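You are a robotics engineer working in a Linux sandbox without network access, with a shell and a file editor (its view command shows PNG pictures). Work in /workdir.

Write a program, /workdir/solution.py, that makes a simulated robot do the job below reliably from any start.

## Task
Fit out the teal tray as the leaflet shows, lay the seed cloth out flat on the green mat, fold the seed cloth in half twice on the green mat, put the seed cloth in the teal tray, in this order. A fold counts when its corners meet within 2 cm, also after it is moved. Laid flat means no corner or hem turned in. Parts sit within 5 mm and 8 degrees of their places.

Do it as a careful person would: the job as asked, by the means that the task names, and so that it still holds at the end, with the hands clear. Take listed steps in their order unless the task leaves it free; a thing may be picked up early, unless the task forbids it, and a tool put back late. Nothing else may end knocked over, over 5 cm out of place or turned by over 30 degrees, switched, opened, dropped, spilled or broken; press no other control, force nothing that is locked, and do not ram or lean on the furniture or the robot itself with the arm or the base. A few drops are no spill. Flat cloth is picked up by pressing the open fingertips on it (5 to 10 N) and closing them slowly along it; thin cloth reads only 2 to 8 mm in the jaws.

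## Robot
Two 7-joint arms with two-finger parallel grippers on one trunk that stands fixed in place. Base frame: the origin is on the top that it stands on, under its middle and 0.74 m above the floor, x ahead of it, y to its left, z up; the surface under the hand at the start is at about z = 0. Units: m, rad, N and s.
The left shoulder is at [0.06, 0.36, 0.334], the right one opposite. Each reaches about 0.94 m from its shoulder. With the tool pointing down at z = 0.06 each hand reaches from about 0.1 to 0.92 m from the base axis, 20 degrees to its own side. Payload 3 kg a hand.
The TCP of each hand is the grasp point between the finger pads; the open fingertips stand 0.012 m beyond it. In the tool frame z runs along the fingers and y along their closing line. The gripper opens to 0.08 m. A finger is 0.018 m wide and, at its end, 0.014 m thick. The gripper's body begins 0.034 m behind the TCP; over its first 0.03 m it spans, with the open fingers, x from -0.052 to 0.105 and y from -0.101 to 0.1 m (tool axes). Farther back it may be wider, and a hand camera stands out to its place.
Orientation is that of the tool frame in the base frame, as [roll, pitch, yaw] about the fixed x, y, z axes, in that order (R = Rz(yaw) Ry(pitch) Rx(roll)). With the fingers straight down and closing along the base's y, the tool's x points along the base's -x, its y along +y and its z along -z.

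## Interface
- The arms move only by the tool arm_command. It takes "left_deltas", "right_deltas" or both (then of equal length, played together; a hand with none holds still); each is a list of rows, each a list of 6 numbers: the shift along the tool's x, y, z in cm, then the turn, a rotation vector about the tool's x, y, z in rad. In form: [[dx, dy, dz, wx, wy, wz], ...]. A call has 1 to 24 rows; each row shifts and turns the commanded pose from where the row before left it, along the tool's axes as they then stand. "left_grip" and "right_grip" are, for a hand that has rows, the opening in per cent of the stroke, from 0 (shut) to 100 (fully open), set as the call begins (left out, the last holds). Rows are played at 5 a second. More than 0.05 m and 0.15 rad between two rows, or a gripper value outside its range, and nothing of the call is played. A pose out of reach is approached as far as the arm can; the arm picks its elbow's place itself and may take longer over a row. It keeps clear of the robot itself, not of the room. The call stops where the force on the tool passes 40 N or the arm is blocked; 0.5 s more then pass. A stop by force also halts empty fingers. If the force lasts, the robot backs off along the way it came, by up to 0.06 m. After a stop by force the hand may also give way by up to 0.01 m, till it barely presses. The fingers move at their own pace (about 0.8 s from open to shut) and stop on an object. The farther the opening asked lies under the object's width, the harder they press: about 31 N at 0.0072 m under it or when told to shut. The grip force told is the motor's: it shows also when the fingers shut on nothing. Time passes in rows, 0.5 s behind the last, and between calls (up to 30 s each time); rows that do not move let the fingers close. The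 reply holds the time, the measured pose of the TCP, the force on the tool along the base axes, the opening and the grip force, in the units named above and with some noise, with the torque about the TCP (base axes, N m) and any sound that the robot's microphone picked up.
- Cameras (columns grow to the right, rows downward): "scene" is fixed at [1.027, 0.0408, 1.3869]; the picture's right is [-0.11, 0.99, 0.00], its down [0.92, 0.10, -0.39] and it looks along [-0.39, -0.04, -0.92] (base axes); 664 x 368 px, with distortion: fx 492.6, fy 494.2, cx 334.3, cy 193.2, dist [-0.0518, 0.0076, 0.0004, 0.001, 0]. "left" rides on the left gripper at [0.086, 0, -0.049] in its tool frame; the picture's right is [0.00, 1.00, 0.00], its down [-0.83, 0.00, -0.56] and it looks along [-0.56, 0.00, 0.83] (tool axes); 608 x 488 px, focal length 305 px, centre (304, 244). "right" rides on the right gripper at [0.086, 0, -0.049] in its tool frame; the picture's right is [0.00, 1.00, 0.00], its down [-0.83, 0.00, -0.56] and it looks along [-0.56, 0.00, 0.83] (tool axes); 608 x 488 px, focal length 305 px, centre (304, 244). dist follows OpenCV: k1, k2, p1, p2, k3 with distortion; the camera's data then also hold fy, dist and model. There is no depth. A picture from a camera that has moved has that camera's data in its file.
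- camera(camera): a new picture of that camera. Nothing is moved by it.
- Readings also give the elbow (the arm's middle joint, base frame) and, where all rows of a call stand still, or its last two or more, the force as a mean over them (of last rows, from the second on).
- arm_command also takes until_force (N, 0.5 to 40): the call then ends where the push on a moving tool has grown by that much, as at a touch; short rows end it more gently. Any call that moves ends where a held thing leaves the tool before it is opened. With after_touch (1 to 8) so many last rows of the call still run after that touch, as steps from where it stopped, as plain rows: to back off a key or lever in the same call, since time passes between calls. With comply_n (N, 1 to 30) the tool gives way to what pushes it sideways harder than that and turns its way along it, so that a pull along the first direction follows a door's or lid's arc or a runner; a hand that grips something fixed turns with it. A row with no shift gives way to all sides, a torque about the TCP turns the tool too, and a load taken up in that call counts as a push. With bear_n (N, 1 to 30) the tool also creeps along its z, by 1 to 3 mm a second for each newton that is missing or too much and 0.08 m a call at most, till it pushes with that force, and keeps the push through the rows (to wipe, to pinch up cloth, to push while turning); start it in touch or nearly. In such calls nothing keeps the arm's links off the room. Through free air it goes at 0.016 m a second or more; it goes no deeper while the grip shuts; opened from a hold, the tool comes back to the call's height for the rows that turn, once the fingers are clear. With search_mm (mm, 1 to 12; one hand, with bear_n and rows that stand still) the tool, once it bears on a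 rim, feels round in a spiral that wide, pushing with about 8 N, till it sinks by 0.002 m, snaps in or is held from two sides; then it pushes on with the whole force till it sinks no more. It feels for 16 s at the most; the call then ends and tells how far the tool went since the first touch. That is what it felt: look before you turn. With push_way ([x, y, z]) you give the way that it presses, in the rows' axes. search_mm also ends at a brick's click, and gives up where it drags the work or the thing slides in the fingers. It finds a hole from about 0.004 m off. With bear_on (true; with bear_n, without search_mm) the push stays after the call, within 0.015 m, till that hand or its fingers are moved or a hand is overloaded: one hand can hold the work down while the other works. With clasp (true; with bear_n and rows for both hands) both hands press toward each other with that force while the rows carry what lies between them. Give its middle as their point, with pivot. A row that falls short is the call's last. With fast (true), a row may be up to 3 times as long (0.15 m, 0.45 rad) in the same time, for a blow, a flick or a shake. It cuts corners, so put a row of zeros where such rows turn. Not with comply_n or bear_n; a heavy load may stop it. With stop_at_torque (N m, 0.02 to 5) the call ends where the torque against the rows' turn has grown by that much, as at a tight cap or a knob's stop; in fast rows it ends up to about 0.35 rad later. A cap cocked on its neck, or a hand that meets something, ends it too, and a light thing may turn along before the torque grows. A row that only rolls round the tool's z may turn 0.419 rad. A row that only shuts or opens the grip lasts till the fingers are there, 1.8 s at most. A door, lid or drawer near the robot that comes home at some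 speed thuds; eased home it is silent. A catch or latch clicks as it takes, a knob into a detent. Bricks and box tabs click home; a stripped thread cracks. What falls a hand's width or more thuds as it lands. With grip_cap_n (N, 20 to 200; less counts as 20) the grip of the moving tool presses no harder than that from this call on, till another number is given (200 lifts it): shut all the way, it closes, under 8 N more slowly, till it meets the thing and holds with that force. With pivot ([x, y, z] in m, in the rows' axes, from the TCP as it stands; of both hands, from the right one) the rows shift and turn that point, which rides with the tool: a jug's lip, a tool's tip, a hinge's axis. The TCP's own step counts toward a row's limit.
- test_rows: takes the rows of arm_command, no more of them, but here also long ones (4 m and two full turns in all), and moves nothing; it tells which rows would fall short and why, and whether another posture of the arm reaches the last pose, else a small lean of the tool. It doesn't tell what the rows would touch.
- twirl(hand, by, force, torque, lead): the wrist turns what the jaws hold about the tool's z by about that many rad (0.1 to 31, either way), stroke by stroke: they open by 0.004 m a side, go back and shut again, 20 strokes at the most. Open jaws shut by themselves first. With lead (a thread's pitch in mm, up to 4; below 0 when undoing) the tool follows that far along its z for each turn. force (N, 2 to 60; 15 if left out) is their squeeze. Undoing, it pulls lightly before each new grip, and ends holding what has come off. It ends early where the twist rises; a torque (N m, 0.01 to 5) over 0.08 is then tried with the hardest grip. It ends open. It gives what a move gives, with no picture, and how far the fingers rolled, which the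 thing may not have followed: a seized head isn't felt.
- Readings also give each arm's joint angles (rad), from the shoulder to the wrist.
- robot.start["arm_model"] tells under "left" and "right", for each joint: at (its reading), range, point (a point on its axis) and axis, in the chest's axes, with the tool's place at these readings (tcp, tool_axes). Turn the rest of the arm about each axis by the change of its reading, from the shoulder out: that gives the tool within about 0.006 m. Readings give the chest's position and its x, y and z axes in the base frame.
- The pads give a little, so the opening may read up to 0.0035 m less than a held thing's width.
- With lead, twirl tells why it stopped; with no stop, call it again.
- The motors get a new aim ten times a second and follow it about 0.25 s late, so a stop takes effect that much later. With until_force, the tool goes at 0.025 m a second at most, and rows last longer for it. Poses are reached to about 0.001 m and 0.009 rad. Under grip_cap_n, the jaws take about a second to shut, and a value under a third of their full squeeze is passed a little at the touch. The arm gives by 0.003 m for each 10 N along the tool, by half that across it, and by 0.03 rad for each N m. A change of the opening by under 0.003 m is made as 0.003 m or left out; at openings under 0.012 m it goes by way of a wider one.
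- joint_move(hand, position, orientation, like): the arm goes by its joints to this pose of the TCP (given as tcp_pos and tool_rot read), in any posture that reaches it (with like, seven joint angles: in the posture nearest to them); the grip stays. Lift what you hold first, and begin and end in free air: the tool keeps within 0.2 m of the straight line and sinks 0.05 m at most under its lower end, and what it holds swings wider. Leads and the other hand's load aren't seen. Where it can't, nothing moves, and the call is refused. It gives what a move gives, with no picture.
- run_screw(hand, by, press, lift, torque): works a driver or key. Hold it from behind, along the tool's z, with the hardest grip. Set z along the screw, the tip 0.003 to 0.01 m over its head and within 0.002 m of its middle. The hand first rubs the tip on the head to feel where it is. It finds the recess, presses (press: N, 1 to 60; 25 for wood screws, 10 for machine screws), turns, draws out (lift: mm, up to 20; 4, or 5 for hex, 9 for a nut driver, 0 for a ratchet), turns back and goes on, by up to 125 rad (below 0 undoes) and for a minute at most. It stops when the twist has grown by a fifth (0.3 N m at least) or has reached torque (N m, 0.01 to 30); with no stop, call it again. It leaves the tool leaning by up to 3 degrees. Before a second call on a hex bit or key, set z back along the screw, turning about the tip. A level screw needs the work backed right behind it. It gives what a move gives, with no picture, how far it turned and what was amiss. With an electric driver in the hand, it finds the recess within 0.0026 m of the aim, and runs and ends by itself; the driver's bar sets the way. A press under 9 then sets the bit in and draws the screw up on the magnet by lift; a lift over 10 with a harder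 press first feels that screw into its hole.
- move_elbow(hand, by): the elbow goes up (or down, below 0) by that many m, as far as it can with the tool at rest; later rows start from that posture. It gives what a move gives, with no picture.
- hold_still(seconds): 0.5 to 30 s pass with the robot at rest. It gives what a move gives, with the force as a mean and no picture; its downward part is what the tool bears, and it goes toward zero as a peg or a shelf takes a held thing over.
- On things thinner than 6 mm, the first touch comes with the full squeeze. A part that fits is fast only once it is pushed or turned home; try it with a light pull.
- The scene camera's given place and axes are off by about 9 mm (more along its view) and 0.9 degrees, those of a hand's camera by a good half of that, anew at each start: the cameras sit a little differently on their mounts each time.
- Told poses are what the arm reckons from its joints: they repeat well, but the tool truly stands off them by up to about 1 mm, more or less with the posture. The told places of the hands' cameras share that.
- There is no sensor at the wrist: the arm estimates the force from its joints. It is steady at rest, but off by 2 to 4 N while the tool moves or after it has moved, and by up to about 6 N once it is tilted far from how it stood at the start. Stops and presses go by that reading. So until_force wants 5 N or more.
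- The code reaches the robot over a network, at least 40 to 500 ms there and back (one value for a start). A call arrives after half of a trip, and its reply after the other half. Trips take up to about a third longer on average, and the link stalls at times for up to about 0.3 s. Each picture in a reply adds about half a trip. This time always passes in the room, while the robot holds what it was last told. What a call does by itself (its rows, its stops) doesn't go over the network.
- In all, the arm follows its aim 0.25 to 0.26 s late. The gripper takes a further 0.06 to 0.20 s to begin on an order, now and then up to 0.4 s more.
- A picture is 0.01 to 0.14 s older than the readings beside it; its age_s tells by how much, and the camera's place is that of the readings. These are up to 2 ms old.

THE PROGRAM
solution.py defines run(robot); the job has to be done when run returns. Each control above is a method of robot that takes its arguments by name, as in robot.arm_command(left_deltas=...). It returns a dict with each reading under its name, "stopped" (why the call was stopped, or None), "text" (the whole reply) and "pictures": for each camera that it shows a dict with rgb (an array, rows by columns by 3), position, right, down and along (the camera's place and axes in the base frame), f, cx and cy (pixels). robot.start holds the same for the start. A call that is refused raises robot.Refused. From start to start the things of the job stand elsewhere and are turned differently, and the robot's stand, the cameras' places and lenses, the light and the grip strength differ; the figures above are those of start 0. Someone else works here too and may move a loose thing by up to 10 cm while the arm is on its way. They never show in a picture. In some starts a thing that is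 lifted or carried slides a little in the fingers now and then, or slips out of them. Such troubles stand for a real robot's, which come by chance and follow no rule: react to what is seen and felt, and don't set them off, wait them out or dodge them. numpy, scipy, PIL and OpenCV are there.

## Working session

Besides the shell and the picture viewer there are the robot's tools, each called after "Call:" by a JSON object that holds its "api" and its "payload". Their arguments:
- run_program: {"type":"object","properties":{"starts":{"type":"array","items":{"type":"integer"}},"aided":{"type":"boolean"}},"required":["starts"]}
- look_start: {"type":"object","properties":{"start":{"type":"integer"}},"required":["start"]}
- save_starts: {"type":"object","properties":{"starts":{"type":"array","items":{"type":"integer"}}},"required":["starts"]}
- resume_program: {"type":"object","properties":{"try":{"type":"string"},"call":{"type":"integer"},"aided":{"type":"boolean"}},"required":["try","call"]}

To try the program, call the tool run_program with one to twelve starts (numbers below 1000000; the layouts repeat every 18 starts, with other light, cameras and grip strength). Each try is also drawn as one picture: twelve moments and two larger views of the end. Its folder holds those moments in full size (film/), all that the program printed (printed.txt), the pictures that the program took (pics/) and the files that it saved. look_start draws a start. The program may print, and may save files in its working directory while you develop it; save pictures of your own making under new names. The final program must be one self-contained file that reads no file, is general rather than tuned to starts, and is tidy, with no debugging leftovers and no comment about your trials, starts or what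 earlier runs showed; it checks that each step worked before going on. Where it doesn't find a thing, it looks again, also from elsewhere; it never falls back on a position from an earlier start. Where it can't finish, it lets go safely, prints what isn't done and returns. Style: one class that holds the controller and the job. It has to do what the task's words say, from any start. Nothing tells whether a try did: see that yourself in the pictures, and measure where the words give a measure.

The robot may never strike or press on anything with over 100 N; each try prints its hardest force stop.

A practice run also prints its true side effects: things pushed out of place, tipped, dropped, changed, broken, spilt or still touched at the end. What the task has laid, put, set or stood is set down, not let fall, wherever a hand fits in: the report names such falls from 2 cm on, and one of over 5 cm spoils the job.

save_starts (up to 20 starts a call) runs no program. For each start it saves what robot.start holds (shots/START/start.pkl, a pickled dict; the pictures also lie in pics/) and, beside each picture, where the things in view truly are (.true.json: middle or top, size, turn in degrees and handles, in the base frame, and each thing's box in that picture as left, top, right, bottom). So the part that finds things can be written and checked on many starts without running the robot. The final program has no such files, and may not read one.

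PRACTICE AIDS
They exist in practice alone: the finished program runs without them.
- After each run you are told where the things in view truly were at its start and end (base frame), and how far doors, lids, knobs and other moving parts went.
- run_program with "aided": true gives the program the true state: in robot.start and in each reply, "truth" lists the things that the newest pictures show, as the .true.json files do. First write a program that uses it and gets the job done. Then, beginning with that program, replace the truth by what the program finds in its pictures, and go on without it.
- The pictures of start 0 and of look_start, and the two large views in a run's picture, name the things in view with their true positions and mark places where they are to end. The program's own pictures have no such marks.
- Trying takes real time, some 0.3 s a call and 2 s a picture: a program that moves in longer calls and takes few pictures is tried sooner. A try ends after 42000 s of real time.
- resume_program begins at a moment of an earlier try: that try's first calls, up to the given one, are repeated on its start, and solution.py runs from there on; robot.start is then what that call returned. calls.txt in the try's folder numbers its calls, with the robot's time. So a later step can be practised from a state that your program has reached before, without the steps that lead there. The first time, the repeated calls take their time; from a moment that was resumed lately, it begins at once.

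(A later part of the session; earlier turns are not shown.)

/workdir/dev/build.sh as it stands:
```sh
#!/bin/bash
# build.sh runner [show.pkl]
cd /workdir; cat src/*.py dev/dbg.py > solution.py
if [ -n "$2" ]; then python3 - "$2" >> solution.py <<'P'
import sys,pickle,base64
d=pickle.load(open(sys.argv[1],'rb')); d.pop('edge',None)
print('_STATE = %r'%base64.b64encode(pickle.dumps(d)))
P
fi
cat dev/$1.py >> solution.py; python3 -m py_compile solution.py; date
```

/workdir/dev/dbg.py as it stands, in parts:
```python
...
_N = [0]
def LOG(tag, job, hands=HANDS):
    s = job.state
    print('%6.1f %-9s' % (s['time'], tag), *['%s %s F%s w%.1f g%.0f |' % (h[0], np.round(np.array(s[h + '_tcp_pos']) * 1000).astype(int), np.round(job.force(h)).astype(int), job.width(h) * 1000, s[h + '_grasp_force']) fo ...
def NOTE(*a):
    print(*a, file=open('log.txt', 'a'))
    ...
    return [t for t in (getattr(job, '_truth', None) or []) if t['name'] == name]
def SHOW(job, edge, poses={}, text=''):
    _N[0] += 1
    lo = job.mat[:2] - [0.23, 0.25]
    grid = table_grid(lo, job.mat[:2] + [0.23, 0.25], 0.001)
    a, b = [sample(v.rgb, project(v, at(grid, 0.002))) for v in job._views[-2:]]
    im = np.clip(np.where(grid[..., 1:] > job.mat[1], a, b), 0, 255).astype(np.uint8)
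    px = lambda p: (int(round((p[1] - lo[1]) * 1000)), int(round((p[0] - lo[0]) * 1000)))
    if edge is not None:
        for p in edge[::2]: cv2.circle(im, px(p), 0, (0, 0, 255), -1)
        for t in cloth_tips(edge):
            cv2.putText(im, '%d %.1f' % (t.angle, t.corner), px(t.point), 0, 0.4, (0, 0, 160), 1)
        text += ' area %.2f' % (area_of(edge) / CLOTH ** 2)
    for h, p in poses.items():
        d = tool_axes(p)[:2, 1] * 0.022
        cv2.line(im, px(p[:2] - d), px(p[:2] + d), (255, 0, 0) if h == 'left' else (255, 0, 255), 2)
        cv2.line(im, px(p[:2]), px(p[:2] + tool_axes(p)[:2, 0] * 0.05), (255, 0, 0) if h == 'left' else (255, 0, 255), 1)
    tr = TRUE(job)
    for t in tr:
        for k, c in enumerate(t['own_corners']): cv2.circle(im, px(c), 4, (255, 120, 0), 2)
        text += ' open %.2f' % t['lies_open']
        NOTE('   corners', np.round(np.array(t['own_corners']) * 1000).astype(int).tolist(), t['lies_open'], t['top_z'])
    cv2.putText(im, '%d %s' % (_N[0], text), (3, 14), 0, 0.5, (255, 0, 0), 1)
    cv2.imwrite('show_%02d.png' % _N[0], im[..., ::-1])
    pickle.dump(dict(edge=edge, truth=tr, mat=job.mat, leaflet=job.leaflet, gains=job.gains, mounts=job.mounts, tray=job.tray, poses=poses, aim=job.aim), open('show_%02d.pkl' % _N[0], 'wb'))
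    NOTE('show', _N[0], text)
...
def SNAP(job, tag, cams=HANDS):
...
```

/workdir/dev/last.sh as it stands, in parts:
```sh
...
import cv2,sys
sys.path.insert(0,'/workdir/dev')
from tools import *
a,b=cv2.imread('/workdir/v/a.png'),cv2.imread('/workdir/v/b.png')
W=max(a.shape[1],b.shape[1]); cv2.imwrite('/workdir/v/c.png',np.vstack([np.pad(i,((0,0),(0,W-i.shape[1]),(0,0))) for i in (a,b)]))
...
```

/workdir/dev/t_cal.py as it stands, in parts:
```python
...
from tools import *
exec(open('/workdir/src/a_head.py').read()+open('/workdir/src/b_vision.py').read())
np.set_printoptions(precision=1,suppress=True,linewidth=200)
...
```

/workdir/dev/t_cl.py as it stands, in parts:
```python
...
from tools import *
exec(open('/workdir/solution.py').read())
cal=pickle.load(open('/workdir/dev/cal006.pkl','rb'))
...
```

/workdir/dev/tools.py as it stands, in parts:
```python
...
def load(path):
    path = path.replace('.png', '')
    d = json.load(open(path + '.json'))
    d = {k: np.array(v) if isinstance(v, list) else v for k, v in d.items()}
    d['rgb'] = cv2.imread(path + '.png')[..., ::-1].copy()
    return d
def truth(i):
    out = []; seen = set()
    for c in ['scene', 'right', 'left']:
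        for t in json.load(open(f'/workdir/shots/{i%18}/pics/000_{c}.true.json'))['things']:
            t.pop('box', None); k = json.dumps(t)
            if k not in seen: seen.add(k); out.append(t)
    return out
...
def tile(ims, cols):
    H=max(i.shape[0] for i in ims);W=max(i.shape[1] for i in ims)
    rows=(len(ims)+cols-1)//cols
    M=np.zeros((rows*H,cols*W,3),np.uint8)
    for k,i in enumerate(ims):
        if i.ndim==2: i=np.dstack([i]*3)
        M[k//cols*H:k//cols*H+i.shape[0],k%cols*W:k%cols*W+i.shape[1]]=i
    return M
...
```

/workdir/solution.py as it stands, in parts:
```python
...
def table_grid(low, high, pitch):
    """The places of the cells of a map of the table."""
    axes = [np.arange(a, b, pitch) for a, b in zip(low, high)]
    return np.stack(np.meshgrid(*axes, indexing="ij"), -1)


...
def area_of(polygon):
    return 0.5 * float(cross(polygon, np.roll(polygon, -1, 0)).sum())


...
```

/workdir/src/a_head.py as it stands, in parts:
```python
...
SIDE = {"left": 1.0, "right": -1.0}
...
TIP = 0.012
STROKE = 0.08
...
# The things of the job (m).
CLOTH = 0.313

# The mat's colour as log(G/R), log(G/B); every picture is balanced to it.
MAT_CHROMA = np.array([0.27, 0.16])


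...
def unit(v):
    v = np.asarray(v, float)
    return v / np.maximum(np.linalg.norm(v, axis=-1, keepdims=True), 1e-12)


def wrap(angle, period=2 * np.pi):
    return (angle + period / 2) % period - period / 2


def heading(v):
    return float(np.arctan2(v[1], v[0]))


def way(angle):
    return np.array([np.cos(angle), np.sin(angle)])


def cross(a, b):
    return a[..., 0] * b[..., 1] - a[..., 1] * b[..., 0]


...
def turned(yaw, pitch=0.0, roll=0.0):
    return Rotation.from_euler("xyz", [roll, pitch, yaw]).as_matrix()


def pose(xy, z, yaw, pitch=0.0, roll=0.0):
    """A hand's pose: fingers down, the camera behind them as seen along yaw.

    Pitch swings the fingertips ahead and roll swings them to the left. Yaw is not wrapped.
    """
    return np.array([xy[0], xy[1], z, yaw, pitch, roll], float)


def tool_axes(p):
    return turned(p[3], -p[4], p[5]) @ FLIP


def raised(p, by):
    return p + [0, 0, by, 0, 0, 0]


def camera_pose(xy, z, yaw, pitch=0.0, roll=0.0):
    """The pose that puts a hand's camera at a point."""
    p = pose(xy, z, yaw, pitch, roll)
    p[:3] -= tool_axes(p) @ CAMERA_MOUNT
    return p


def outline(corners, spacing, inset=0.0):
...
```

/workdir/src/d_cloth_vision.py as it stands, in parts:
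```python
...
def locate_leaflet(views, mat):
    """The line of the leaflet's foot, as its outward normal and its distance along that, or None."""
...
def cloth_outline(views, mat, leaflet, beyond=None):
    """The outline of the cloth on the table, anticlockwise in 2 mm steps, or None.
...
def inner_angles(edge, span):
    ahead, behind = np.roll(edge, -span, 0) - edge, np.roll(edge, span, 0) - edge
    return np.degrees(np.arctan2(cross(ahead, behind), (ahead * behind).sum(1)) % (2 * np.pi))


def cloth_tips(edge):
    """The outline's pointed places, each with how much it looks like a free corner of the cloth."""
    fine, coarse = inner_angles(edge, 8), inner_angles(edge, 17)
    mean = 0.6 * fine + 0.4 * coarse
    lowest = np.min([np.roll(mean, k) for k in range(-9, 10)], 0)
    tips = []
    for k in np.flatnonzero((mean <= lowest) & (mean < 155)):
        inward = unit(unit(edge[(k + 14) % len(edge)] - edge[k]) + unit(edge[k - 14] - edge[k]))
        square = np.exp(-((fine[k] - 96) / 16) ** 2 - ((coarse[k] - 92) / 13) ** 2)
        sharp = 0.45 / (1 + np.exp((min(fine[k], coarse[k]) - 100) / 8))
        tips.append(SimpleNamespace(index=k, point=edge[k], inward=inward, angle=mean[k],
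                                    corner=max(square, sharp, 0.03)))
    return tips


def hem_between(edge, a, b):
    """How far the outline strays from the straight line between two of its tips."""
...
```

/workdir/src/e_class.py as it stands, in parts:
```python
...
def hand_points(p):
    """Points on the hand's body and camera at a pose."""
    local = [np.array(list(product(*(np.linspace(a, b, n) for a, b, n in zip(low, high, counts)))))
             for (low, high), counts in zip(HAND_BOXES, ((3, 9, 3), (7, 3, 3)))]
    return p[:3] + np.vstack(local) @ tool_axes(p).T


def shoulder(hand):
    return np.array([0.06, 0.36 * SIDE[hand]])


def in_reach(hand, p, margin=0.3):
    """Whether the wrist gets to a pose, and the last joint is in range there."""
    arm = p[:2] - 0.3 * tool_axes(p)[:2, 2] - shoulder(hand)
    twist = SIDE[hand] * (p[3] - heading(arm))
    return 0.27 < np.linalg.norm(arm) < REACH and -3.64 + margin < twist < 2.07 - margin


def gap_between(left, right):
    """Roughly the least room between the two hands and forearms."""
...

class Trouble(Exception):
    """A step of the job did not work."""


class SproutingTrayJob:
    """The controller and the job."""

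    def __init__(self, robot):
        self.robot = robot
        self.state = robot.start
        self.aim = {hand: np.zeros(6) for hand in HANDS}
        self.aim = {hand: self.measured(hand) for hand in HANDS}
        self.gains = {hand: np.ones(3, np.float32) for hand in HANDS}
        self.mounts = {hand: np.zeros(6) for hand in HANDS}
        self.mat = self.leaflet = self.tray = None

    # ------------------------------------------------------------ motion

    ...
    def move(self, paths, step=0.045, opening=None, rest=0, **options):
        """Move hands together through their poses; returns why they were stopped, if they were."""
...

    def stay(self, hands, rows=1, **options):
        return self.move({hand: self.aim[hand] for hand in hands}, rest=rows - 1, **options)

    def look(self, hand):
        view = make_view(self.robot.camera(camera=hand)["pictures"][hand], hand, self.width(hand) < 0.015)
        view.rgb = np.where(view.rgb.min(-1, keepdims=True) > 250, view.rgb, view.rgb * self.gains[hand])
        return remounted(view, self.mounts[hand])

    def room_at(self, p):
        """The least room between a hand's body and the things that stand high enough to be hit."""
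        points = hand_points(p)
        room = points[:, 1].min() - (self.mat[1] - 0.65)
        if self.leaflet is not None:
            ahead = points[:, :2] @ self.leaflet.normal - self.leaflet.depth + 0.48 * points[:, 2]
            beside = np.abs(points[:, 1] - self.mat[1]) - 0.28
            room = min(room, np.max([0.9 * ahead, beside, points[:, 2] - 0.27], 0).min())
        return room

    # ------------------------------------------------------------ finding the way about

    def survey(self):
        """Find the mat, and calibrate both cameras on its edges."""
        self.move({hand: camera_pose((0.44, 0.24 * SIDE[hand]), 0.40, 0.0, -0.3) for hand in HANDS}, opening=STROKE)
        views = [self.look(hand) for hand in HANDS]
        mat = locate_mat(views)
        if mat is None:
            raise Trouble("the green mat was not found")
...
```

View /workdir/v/c.png

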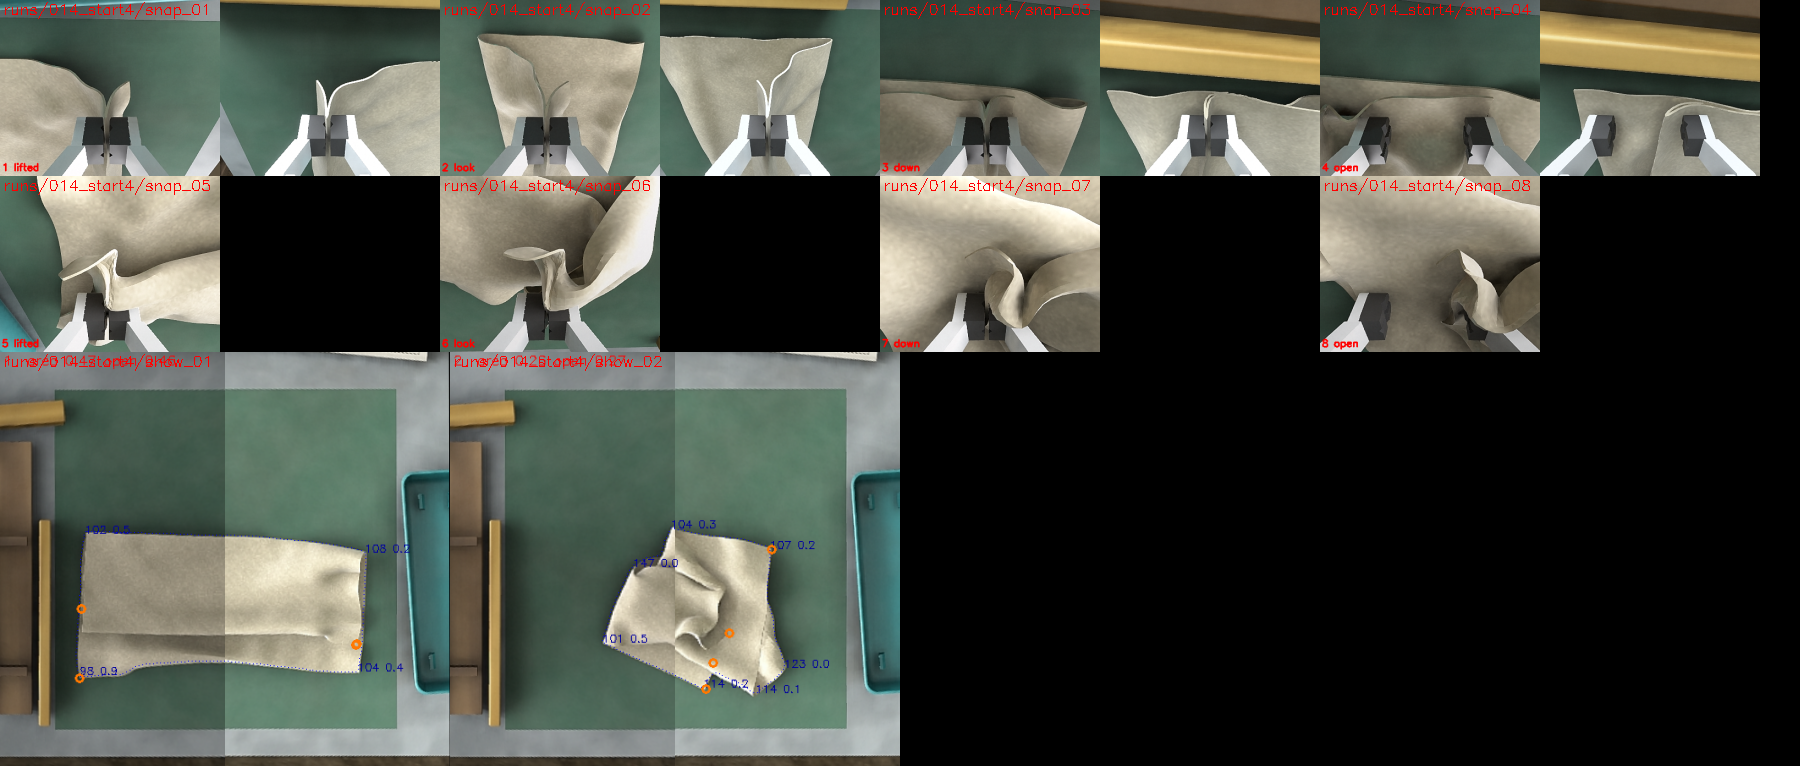

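```bash
cd /workdir && python3 - <<'E'
s=open('src/a_head.py').read()
s=s.replace('''def raised(p, by):
    return p + [0, 0, by, 0, 0, 0]
''','''def raised(p, by):
    return p + [0, 0, by, 0, 0, 0]


def shifted(p, by):
    return p + [by[0], by[1], 0, 0, 0, 0]


def left_of(v):
    return np.array([-v[1], v[0]])
''')
s=s.replace('''CLOTH = 0.313
''','''CLOTH = 0.313
LAYER = 0.0012
TRAY = 0.23
TRAY_HEIGHT = 0.032
''')
open('src/a_head.py','w').write(s)

s=open('src/d_cloth_vision.py').read()
s=s.replace("(mean < 155)","(mean < 158)")
s+='''

def four_corners(edge):
    """The corners of a roughly rectangular outline, anticlockwise."""
    turn = np.radians(cv2.minAreaRect(edge.astype(np.float32))[2])
    return np.array([edge[np.argmax(edge @ way(turn + (k + 0.5) * np.pi / 2))] for k in range(4)])


def shape_of(edge):
    """An outline as a quadrangle: its sides, its bluntest corner and its deepest dent."""
    corners = four_corners(edge)
    sides = np.roll(corners, -1, 0) - corners
    inside = np.min([cross(unit(side), edge - corner) for corner, side in zip(corners, sides)], 0)
    angles = inner_angles(edge, 8)[[np.argmin(np.linalg.norm(edge - corner, axis=1)) for corner in corners]]
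    return SimpleNamespace(corners=corners, sides=np.linalg.norm(sides, axis=1), bluntest=angles.max(),
                           dent=inside.max(), bulge=-inside.min(), area=area_of(edge) / CLOTH ** 2)


def lies_flat(edge):
    shape = shape_of(edge)
    return shape.area > 0.94 and shape.sides.min() > 0.94 * CLOTH and shape.bluntest < 120 and shape.dent < 0.012


def end_of(corners, direction):
    """The two corners that lie farthest in a direction, the left one first."""
    pair = corners[np.argsort(corners @ direction)[2:]]
    return pair[np.argsort(-pair @ left_of(direction))]


def chord(edge, point, direction):
    """How far the cloth reaches from a point of its outline, up to 6 cm."""
    polygon = edge.astype(np.float32)
    return next((d for d in np.arange(0.008, 0.06, 0.002)
                 if cv2.pointPolygonTest(polygon, tuple(map(float, point + d * direction)), False) < 0), 0.06)


def pair_worth(edge, a, b, held):
    """How much stretching the cloth between two tips promises, given where it was last let go.

    The best is two neighbouring corners, the next best a corner and a far point of its hem. The
    tip that trailed last is a corner, and the line to it from a single held point a diagonal.
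    """
    span = np.linalg.norm(a.point - b.point)
    if not 0.13 < span < 1.07 * CLOTH:
        return 0.0
    corner, was_held, aside = [a.corner, b.corner], [False, False], 1.0
    if len(held):
        away = np.linalg.norm(edge - held[0], axis=1) if len(held) == 1 else np.abs(cross(unit(held[0] - held[1]), edge - held[1]))
        for k, tip in enumerate((a, b)):
            trailing = np.clip(1 - (away.max() - away[tip.index]) / 0.06, 0, 1)
            was_held[k] = away[tip.index] < 0.045
            corner[k] = 0.6 * corner[k] if was_held[k] else max(corner[k], 0.9 * trailing * (tip.angle < 125))
        if len(held) == 1:
            axis = unit(edge[away.argmax()] - held[0])
            aside = np.clip(max(abs(cross(axis, tip.point - held[0])) for tip in (a, b)) / 0.08, 0.1, 1)
    straight = np.exp(-(hem_between(edge, a, b) / 0.018) ** 2)
    neighbours = corner[0] * corner[1] * np.exp(-((span - CLOTH) / 0.05) ** 2)
    worth = min(span / CLOTH, 1) * (0.25 + max(corner)) * (0.55 + 0.45 * straight) + neighbours + 0.3 * min(corner)
    return worth * aside * (0.3 if all(was_held) else 1.0)
'''
open('src/d_cloth_vision.py','w').write(s)

s=open('src/e_class.py').read()
s=s.replace('''def shoulder(hand):''','''def finger_points(p, opening):
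    """The corners of the two fingertips at a pose."""
    spans = [sign * (opening / 2 + thick) for sign in (-1, 1) for thick in (0.0, 0.014)]
    return p[:3] + np.array(list(product((-0.009, 0.009), spans, (TIP,)))) @ tool_axes(p).T


def box_distance(points, centre, yaw, size):
    """Roughly how far points are from an upright box that stands on the table."""
    local = np.abs((points[:, :2] - centre[:2]) @ turned(yaw)[:2, :2]) - np.array(size[:2]) / 2
    return np.maximum(local.max(1), points[:, 2] - size[2]).min()


def shoulder(hand):''')
a=s.index("    def room_at"); b=s.index("    # ------------------------------------------------------------ finding the way")
s=s[:a]+'''    def room_at(self, p, opening):
        """The least room between a hand and the things about the mat that it could hit."""
        points = np.vstack([hand_points(p), finger_points(p, opening)])
        rooms = [points[:, 1].min() - (self.mat[1] - 0.65)]
        if self.leaflet is not None:
            ahead = points[:, :2] @ self.leaflet.normal - self.leaflet.depth + 0.48 * points[:, 2]
            beside = np.abs(points[:, 1] - self.mat[1]) - 0.28
            rooms.append(np.max([0.9 * ahead, beside, points[:, 2] - 0.27], 0).min())
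        if self.tray is not None:
            rooms.append(box_distance(points, self.tray, self.tray[2], (TRAY, TRAY, TRAY_HEIGHT)))
            pocket = self.tray[:2] - 0.122 * way(self.tray[2])
            rooms.append(box_distance(points, pocket, self.tray[2], (0.016, 0.064, 0.095)))
        return min(rooms)

'''+s[b:]
s=s.replace('''class Trouble(Exception):
    """A step of the job did not work."""
''','''class Trouble(Exception):
    """A step of the job did not work."""


class Slip(Trouble):
    """A hand lost what it held."""
''')
s=s.replace('''    def stay(self, hands''','''    def holds(self, hand):
        return self.width(hand) > 0.0008

    def carry(self, paths, **options):
        """Move hands that hold something, and go no further if they lose it or are stopped."""
        stopped = self.move(paths, **options)
        if not all(self.holds(hand) for hand in paths):
            raise Slip("what was held slipped from the fingers")
        if stopped and "until_force" not in options:
            raise Trouble(stopped)

    def stay(self, hands''')
open('src/e_class.py','w').write(s)
E
cat > src/g_cloth.py <<'E'

    # ------------------------------------------------------------ handling the cloth

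    def watch_pose(self, hand):
        return camera_pose(self.mat[:2] + [0.0, 0.2 * SIDE[hand]], 0.41, -SIDE[hand] * np.pi / 2, -0.05)

    def rest_pose(self, hand):
        return pose(self.mat[:2] + [-0.05, 0.38 * SIDE[hand]], 0.3, -SIDE[hand] * np.pi / 2)

    def see_cloth(self):
        self.move({hand: self.watch_pose(hand) for hand in HANDS}, opening=STROKE)
        views = [self.look(hand) for hand in HANDS]
        self.leaflet = locate_leaflet(views, self.mat) or self.leaflet
        edge = cloth_outline(views, self.mat, self.leaflet)
        if edge is None:
            raise Trouble("the cloth was not found")
        return edge

    def can_pinch(self, hand, grip):
        on_table = np.abs(grip.pose[1] - self.mat[1]) < 0.2 and grip.pose[0] < self.mat[0] + 0.21
        return on_table and in_reach(hand, grip.pose) and self.room_at(grip.pose, grip.opening) > 0.003

    def grips_at(self, hand, edge, tip):
        """The ways in which a hand can pinch a tip of the cloth, each with a cost."""
        grips = []
        for sign in (1, -1):
            near, hem, far = edge[(tip.index + sign * np.array([4, 10, 22])) % len(edge)]
            inward = sign * left_of(unit(far - near))
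            width = chord(edge, hem, inward)
            for yaw in heading(far - near) + np.pi * np.arange(-2, 3):
                grips.append((0.0, hem_grip(hem, inward, yaw) if width > 0.03 else
                              straddle_grip(hem + inward * width / 2, yaw, 0.046)))
        for yaw in heading(tip.inward) + np.pi * np.arange(-2, 3):
            grips.append((0.5 * (tip.angle > 75), straddle_grip(tip.point + 0.022 * tip.inward, yaw, 0.046)))
        return [(cost + sum(0.6 for p in self.misses if np.linalg.norm((p - grip.pose)[:4] * [1, 1, 0, 0.03]) < 0.012), grip)
                for cost, grip in grips if self.can_pinch(hand, grip)]

    def pinch(self, grips):
        """Press the open fingertips on the cloth, close them, and lift a little."""
        idle = {hand: [self.rest_pose(hand)] * 2 for hand in HANDS if hand not in grips}
        openings = {hand + "_grip": 100 * grip.opening / STROKE for hand, grip in grips.items()}
        self.move({**idle, **{hand: [raised(grip.pose, 0.15), raised(grip.pose, 0.025)] for hand, grip in grips.items()}},
                  **openings)
        self.move({hand: grip.pose for hand, grip in grips.items()}, step=0.013)
        self.stay(grips, 5, bear_n=8)
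        LOG('pressed', self)
        self.move({hand: shifted(self.aim[hand], grip.follow) for hand, grip in grips.items()},
                  step=0.012, rest=2, opening=0.0, bear_n=8)
        LOG('pinch', self)
        self.move({hand: raised(self.aim[hand], 0.012) for hand in grips}, opening=0.0, rest=1)
        LOG('lifted', self)
        missed = [grip.pose for hand, grip in grips.items() if not self.holds(hand)]
        if missed:
            self.misses += missed
            self.let_go(grips)
        return not missed

    def let_go(self, hands):
        self.stay(hands, 1, opening=0.04)
        self.move({hand: raised(self.aim[hand], 0.1) for hand in hands})

    def smooth_down(self, hands, ahead, layers):
        """Let go of a hem that was laid down moving ahead, and stroke it flat with the rear finger."""
        opening, lean = 0.03, 0.3
        self.stay(hands, 1, opening=opening)
        SNAP(self, 'open', hands)
        paths = {}
        for hand in hands:
            start = self.aim[hand]
            tilted = pose((0, 0), 0, start[3], 0, lean * np.sign(cross(way(start[3]), ahead)))
            tips = finger_points(tilted, opening)
            heel = tips[np.argsort(tips[:, 2])[:2]].mean(0)
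            paths[hand] = [shifted(raised(tilted, layers * LAYER + z - heel[2]), start[:2] + s * ahead - heel[:2])
                           for s, z in ((-0.022, 0.012), (-0.002, 0.011), (0.014, 0.007), (0.022, 0.003))]
        self.move(paths, step=0.01)
        self.stay(hands, 2, bear_n=6)
        LOG('smoothed', self)
        self.move({hand: [raised(self.aim[hand], 0.03), (raised(self.aim[hand], 0.11)) * [1, 1, 1, 1, 0, 0]] for hand in hands})

    # ------------------------------------------------------------ laying the cloth flat

    def choose_tip(self, edge):
        """The grip for one hand on the tip that sticks out most."""
        options = [(cost - 12 * np.linalg.norm(tip.point - edge.mean(0)) - 4 * tip.point[0] + 0.01 * tip.angle
                    + 0.4 * (way(grip.pose[3]) @ tip.inward < 0) + 0.1 * abs(grip.pose[3] + SIDE[hand] * 2.3)
                    - SIDE[hand] * self.mat[1], hand, grip)
                   for tip in cloth_tips(edge) for hand in HANDS for cost, grip in self.grips_at(hand, edge, tip)]
        if not options:
            raise Trouble("no part of the cloth can be reached")
        _, hand, grip = min(options, key=lambda option: option[0])
        return {hand: grip}

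    def choose_pair(self, edge, held):
        """The grips for both hands on the most promising two tips, or None."""
        pairs = [(pair_worth(edge, a, b, held), a, b) for a, b in combinations(cloth_tips(edge), 2)]
        best, choice = 0.25, None
        for worth, a, b in sorted(pairs, key=lambda pair: -pair[0]):
            for on_left, on_right in ((a, b), (b, a)) if worth > best else ():
                swing = wrap(np.pi / 2 - heading(on_left.point - on_right.point))
                for (cost_l, left), (cost_r, right) in product(self.grips_at("left", edge, on_left),
                                                               self.grips_at("right", edge, on_right)):
                    askew = abs(left.pose[3] + swing + np.pi / 2) + abs(right.pose[3] + swing - np.pi / 2)
                    score = worth - 0.3 * (cost_l + cost_r) - 0.07 * askew - 0.03 * abs(swing)
                    if score > best and abs(swing) < 2.0 and min(
                            gap_between(shifted(left.pose, k * left.follow), shifted(right.pose, k * right.follow))
                            for k in (0, 1)) > 0.015:
                        best, choice = score, {"left": left, "right": right}
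        return choice

    def trail(self, hand):
        """Let the cloth hang from one hand, and trail it across the mat; returns where it was let go."""
        side, mat = SIDE[hand], self.mat[:2]
        other = "right" if hand == "left" else "left"
        yaw = -side * 2.3
        self.move({other: self.rest_pose(other)})
        start = mat + [-0.17, -0.17 * side]
        start = shoulder(hand) + unit(start - shoulder(hand)) * min(np.linalg.norm(start - shoulder(hand)), 0.64)
        end = mat + [0.16, 0.15 * side]
        self.carry({hand: [raised(self.aim[hand], 0.04), pose(mat + [-0.05, 0.0], 0.32, yaw), pose(start, 0.44, yaw)]}, rest=3)
        self.carry({hand: [pose(end + 0.15 * (start - end), 0.05, yaw), pose(end, 0.028, yaw)]}, step=0.03)
        self.let_go([hand])
        return [end]

    def spread(self):
        """Let the cloth hang taut between both hands, and trail it across the mat; returns where it was let go."""
        left, right = self.aim["left"], self.aim["right"]
        middle, span = (left[:2] + right[:2]) / 2, np.linalg.norm(left[:2] - right[:2])
        start = heading(left - right)
        swing = wrap(np.pi / 2 - start)
        askew = {hand: np.clip(self.aim[hand][3] + swing + SIDE[hand] * np.pi / 2, -1.5, 1.5) for hand in HANDS}

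        def line(ahead, z, width, share):
            return {hand: pose(self.mat[:2] + [ahead, SIDE[hand] * width / 2], z,
                               share * askew[hand] - SIDE[hand] * np.pi / 2) for hand in HANDS}

        share = next((k for k in (1.0, 0.7, 0.4) if gap_between(*line(0.0, 0.4, span, k).values()) > 0.03), 0.0)
        top = line(-0.12, 0.40, span, share)
        self.carry({hand: [pose(middle + k * (self.mat[:2] + [-0.12, 0.0] - middle) + SIDE[hand] * span / 2 * way(start + k * swing),
                                0.03 + 0.37 * k ** 0.7, self.aim[hand][3] + k * (top[hand][3] - self.aim[hand][3]))
                           for k in (0.03, 0.25, 0.5, 0.75, 1.0)] for hand in HANDS})
        LOG('up', self)
        self.carry(line(-0.12, 0.40, CLOTH + 0.02, share), step=0.01, until_force=5)
        LOG('stretched', self)
        span = self.aim["left"][1] - self.aim["right"][1] - 0.006
        if span > CLOTH + 0.008:
            raise Slip("the hands hold opposite corners")
        self.carry(line(-0.245, 0.40, span, share), step=0.025, rest=3)
        self.carry({hand: [line(ahead, z, span, share)[hand] for ahead, z in ((-0.235, 0.392), (-0.215, 0.375), (0.11, 0.045))]
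                    for hand in HANDS}, step=0.03)
        self.carry(line(0.168, 0.024, span, share), step=0.015)
        LOG('laid', self)
        held = [self.aim[hand][:2] for hand in HANDS]
        if span > CLOTH - 0.07 and share * max(map(abs, askew.values())) < 0.6:
            self.smooth_down(HANDS, way(0.0), 1)
        else:
            self.let_go(HANDS)
        return held

    def lay_flat(self):
        """Open the cloth out pass by pass; returns its outline once it lies flat."""
        held, areas = [], []
        for _ in range(9):
            edge = self.see_cloth()
            if lies_flat(edge):
                SHOW(self, edge, {}, 'FLAT')
                return edge
            areas.append(area_of(edge) / CLOTH ** 2)
            stuck = len(areas) > 2 and max(areas[-3:]) < min(0.65, areas[-3] + 0.05)
            grips = self.choose_pair(edge, held) if areas[-1] > 0.19 and not stuck else None
            grips = grips or self.choose_tip(edge)
            SHOW(self, edge, {h: g.pose for h, g in grips.items()})
            if not self.pinch(grips):
                continue
            self.misses = []
            try:
                held = self.spread() if len(grips) == 2 else self.trail(*grips)
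            except Slip:
                LOG('slip', self)
                held = self.recover_cloth()
            if len(held) < 2:
                areas = []
        raise Trouble("the cloth would not lie flat")

    def recover_cloth(self):
        """After a slip, trail the cloth out with a hand that still holds it."""
        holding = sorted((hand for hand in HANDS if self.holds(hand) and self.width(hand) < 0.02), key=self.width)
        if holding:
            self.stay([hand for hand in HANDS if hand != holding[0]], 1, opening=STROKE)
            try:
                return self.trail(holding[0])
            except Slip:
                pass
        self.let_go(HANDS)
        return []

    # ------------------------------------------------------------ folding the cloth

    def fold(self, edge, hands, direction, layers):
        """Carry the cloth's end over to its other end, with a hand at each corner or one in the middle."""
        corners = four_corners(edge)
        near, far = end_of(corners, -direction)[::-1], end_of(corners, direction)
        across = unit(near[0] - near[1])
        ahead, length = -left_of(across), np.linalg.norm(far.mean(0) - near.mean(0))
        width = np.linalg.norm(near[0] - near[1])
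        if len(hands) == 2:
            offsets = {hand: SIDE[hand] * np.sign(across[1]) * (width / 2 - 0.022) for hand in hands}
            yaws = {hand: wrap(heading(across) + SIDE[hand] * np.pi / 2, np.pi) - SIDE[hand] * np.pi / 2 for hand in hands}
        else:
            offsets, yaws = {hands[0]: 0.0}, {hands[0]: wrap(heading(across), np.pi) - SIDE[hands[0]] * np.pi}
        grips = {}
        for hand in hands:
            spot = near.mean(0) + offsets[hand] * across
            hem = edge[np.linalg.norm(edge - spot, axis=1) < 0.014]
            grips[hand] = hem_grip(spot + ahead * np.median((hem - spot) @ ahead) if len(hem) else spot, ahead, yaws[hand])
        SHOW(self, edge, {h: g.pose for h, g in grips.items()}, 'fold')
        if not self.pinch(grips):
            return False
        SNAP(self, 'pinched', hands)

        def over(end, s, height):
            turn = wrap(heading(end[0] - end[1]) - heading(across))
            side = unit(end[0] - end[1])
            return {hand: pose(end.mean(0) + offsets[hand] * side - s * left_of(side), TIP + height, yaws[hand] + turn)
                    for hand in hands}

        stops = [over(near, HEM_DEPTH + 0.024, 0.03), over((near + far) / 2, -0.008, length / 2 - HEM_DEPTH - 0.008),
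                 over(far, -HEM_DEPTH - 0.05, 0.058)]
        self.carry({hand: [stop[hand] for stop in stops] for hand in hands}, step=0.02, rest=2)
        far = self.see_end(hands, far, ahead)
        SNAP(self, 'look', hands)
        stops = [over(far, -HEM_DEPTH - 0.015, 0.026), over(far, -HEM_DEPTH + 0.006, 2 * layers * LAYER + 0.008)]
        self.carry({hand: [stop[hand] for stop in stops] for hand in hands}, step=0.01, rest=1)
        LOG('over', self)
        self.smooth_down(hands, ahead, 2 * layers)
        return True

    def see_end(self, hands, corners, ahead):
        """Where the corners ahead of the holding hands lie now."""
        found = corners.copy()
        for hand in hands:
            edge = cloth_outline([self.look(hand)], self.mat, self.leaflet, (self.aim[hand][:2] + 0.03 * ahead, ahead))
            for k, sign in enumerate((1, -1)):
                if edge is not None and np.linalg.norm(corners[k] - self.aim[hand][:2]) < 0.2:
                    seen = edge[np.argmax(edge @ (ahead + sign * left_of(ahead)))]
                    if np.linalg.norm(seen - corners[k]) < 0.04:
                        found[k] = seen
        NOTE('ends', np.round(corners * 1000).tolist(), np.round(found * 1000).tolist())
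        return found

    def stow(self, edge):
        """Take the folded cloth by its four corners, and trail it into the tray."""
        hand = "left"
        corners = four_corners(edge)
        corner = corners[np.argmin(corners @ [1, 1])]
        inward = unit(corners.mean(0) - corner)
        grip = straddle_grip(corner + 0.032 * inward, heading(inward) - np.pi, 0.075)
        SHOW(self, edge, {hand: grip.pose}, 'stow')
        if not self.pinch({hand: grip}):
            return False
        SNAP(self, 'pinched', [hand, 'scene'])
        ahead, reach = way(self.tray[2] - np.pi / 4), np.linalg.norm(corners.mean(0) - corner)
        start = self.aim[hand]

        def in_tray(s, height):
            return pose(self.tray[:2] + s * ahead, TIP + 0.016 + height, heading(ahead))

        self.carry({hand: [shifted(raised(start, 0.1), 0.06 * inward), shifted(raised(start, 0.25), 0.14 * inward),
                           in_tray(-reach - 0.05, 0.25)]}, step=0.03, rest=4)
        SNAP(self, 'hang', [hand, 'scene'])
        self.carry({hand: [in_tray(-reach - 0.02, 2 * reach - 0.02), in_tray(reach - 0.065, 0.025), in_tray(reach - 0.032, 0.008)]}, step=0.02)
        LOG('stowed', self)
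        self.stay([hand], 1, opening=0.06)
        self.move({hand: raised(self.aim[hand], 0.15)})
        return True
E
python3 - <<'E'
s=open('/workdir/src/e_class.py').read()
s=s.replace('''class Trouble(Exception):''','''def hem_grip(hem, inward, yaw):
    """A pinch across a hem: one fingertip stays on the cloth while the other scrapes the hem up to it."""
    return SimpleNamespace(pose=pose(hem + (HEM_DEPTH - HEM_OPENING / 2) * inward, TIP + 0.01, yaw),
                           opening=HEM_OPENING, follow=HEM_OPENING / 2 * inward)


def straddle_grip(point, yaw, opening):
    """A pinch that gathers a tip of the cloth from both sides."""
    return SimpleNamespace(pose=pose(point, TIP + 0.01, yaw), opening=opening, follow=np.zeros(2))


class Trouble(Exception):''',1)
s=s.replace("        self.mat = self.leaflet = self.tray = None\n","        self.mat = self.leaflet = self.tray = None\n        self.misses = []\n")
open('/workdir/src/e_class.py','w').write(s)
s=open('/workdir/src/a_head.py').read()
s=s.replace('''# The mat's colour''','''# A pinch across a hem: how far inside it the inner fingertip stands, and the opening (m).
HEM_DEPTH = 0.034
HEM_OPENING = 0.044

# The mat's colour''')
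open('/workdir/src/a_head.py','w').write(s)
s=open('/workdir/dev/dbg.py').read()
s=s.replace("        text += ' area %.2f' % (area_of(edge) / CLOTH ** 2)\n","        text += ' area %.2f' % (area_of(edge) / CLOTH ** 2)\n        sh = shape_of(edge); NOTE('   shape', np.round(sh.sides * 1000), 'blunt %.0f dent %.0f bulge %.0f' % (sh.bluntest, sh.dent * 1000, sh.bulge * 1000))\n")
s=s.replace("cv2.putText(im, '%d %s' % (_N[0], text), (3, 14), 0, 0.5, (255, 0, 0), 1)","cv2.putText(im, '%d %s' % (_N[0], text), (3, 452), 0, 0.7, (255, 255, 0), 2)")
s=s.replace("def SHOW(job, edge, poses={}, text=''):\n    _N[0] += 1\n    lo = job.mat[:2] - [0.23, 0.25]\n    grid = table_grid(lo, job.mat[:2] + [0.23, 0.25], 0.001)","def SHOW(job, edge, poses={}, text='', dy=0):\n    _N[0] += 1\n    lo = job.mat[:2] - [0.23, 0.25 - dy]\n    grid = table_grid(lo, job.mat[:2] + [0.23, 0.25 + dy], 0.001)")
s+='''def TRUE_TRAY(job):
    for st in (job._truth or []), (job.robot.start.get('truth') or []):
        for t in st:
            if t['name'] == 'teal tray' and 'centre' in t:
                yaw = np.radians(t['yaw'] - 90); job.tray = np.array([*(np.array(t['centre'][:2]) + 0.007 * way(yaw)), yaw]); return
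'''
open('/workdir/dev/dbg.py','w').write(s)
E
cat > dev/t_pair.py <<'E'
import sys,time,os; sys.path.insert(0,'/workdir/dev')
from tools import *
exec(open('/workdir/solution.py').read())
ims=[]
for s in (0,1,3,4,5,7,9,10):
    prev=None
    for k in range(1,6):
        d=pickle.load(open(f'/workdir/runs/007_start{s}/show_{k:02d}.pkl','rb'))
        job=SproutingTrayJob(SimpleNamespace(start=pickle.load(open(f'/workdir/shots/{s}/start.pkl','rb'))))
        job.mat,job.leaflet=d['mat'],d['leaflet']; job._truth=truth(s); TRUE_TRAY(job)
        e=d['edge']; m=job.mat[:2]
        if k==1: held=[]
        else:
            c=e[np.argmax(e[:,0]+0.7*np.abs(e[:,1]-m[1]))]
            held=[c] if (k==2 or area_of(e)<0.036 and abs(c[1]-m[1])>0.12 and e[:,0].min()<0.42) else [m+[0.15,0.1],m+[0.15,-0.1]]
        t=time.time(); g=job.choose_pair(e,held) if k>1 else None; g=g or job.choose_tip(e); t=time.time()-t
        im=np.full((460,500,3),60,np.uint8); lo=m-[0.23,0.25]; px=lambda p:(int((p[1]-lo[1])*1000),int((p[0]-lo[0])*1000))
        cv2.fillPoly(im,[np.array([px(p) for p in e])],(200,200,200))
        for i,c in enumerate(d['truth'][0]['own_corners']): cv2.putText(im,str(i),px(c),0,0.9,(0,120,255),3)
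        for h,gg in g.items():
            dd=tool_axes(gg.pose)[:2,1]*0.022; cv2.line(im,px(gg.pose[:2]-dd),px(gg.pose[:2]+dd),(0,0,255) if h=='left' else (255,0,255),5)
        for p in held: cv2.circle(im,px(p),6,(0,255,0),-1)
        cv2.putText(im,'%d/%d %.1fs'%(s,k,t),(5,30),0,1,(255,255,255),2); ims.append(cv2.resize(im,None,fx=0.36,fy=0.36,interpolation=cv2.INTER_AREA))
cv2.imwrite('/workdir/v/a.png',tile(ims,10))
E
cat > dev/r_cloth.py <<'E'

def run(robot):
    job = SproutingTrayJob(robot)
    job.survey(); TRUE_TRAY(job)
    try:
        edge = job.lay_flat()
        for hands, d, layers in ((HANDS, way(np.pi), 1), (['left'], way(-np.pi / 2), 2)):
            for _ in range(2):
                ok = job.fold(edge, hands, d, layers)
                edge = job.see_cloth()
                if ok: break
        job.stow(edge)
        job.move({'left': camera_pose(job.tray[:2] + [0, 0.15], 0.35, -np.pi / 2)}, opening=STROKE)
        job.look('left'); job._views = job._views[-1:] * 2; SHOW(job, None, {}, 'end', 0.25)
    except Trouble as e:
        print(e); NOTE('TROUBLE', e)
E
dev/build.sh r_cloth && python3 dev/t_pair.py
```

```text
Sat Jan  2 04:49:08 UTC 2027
```

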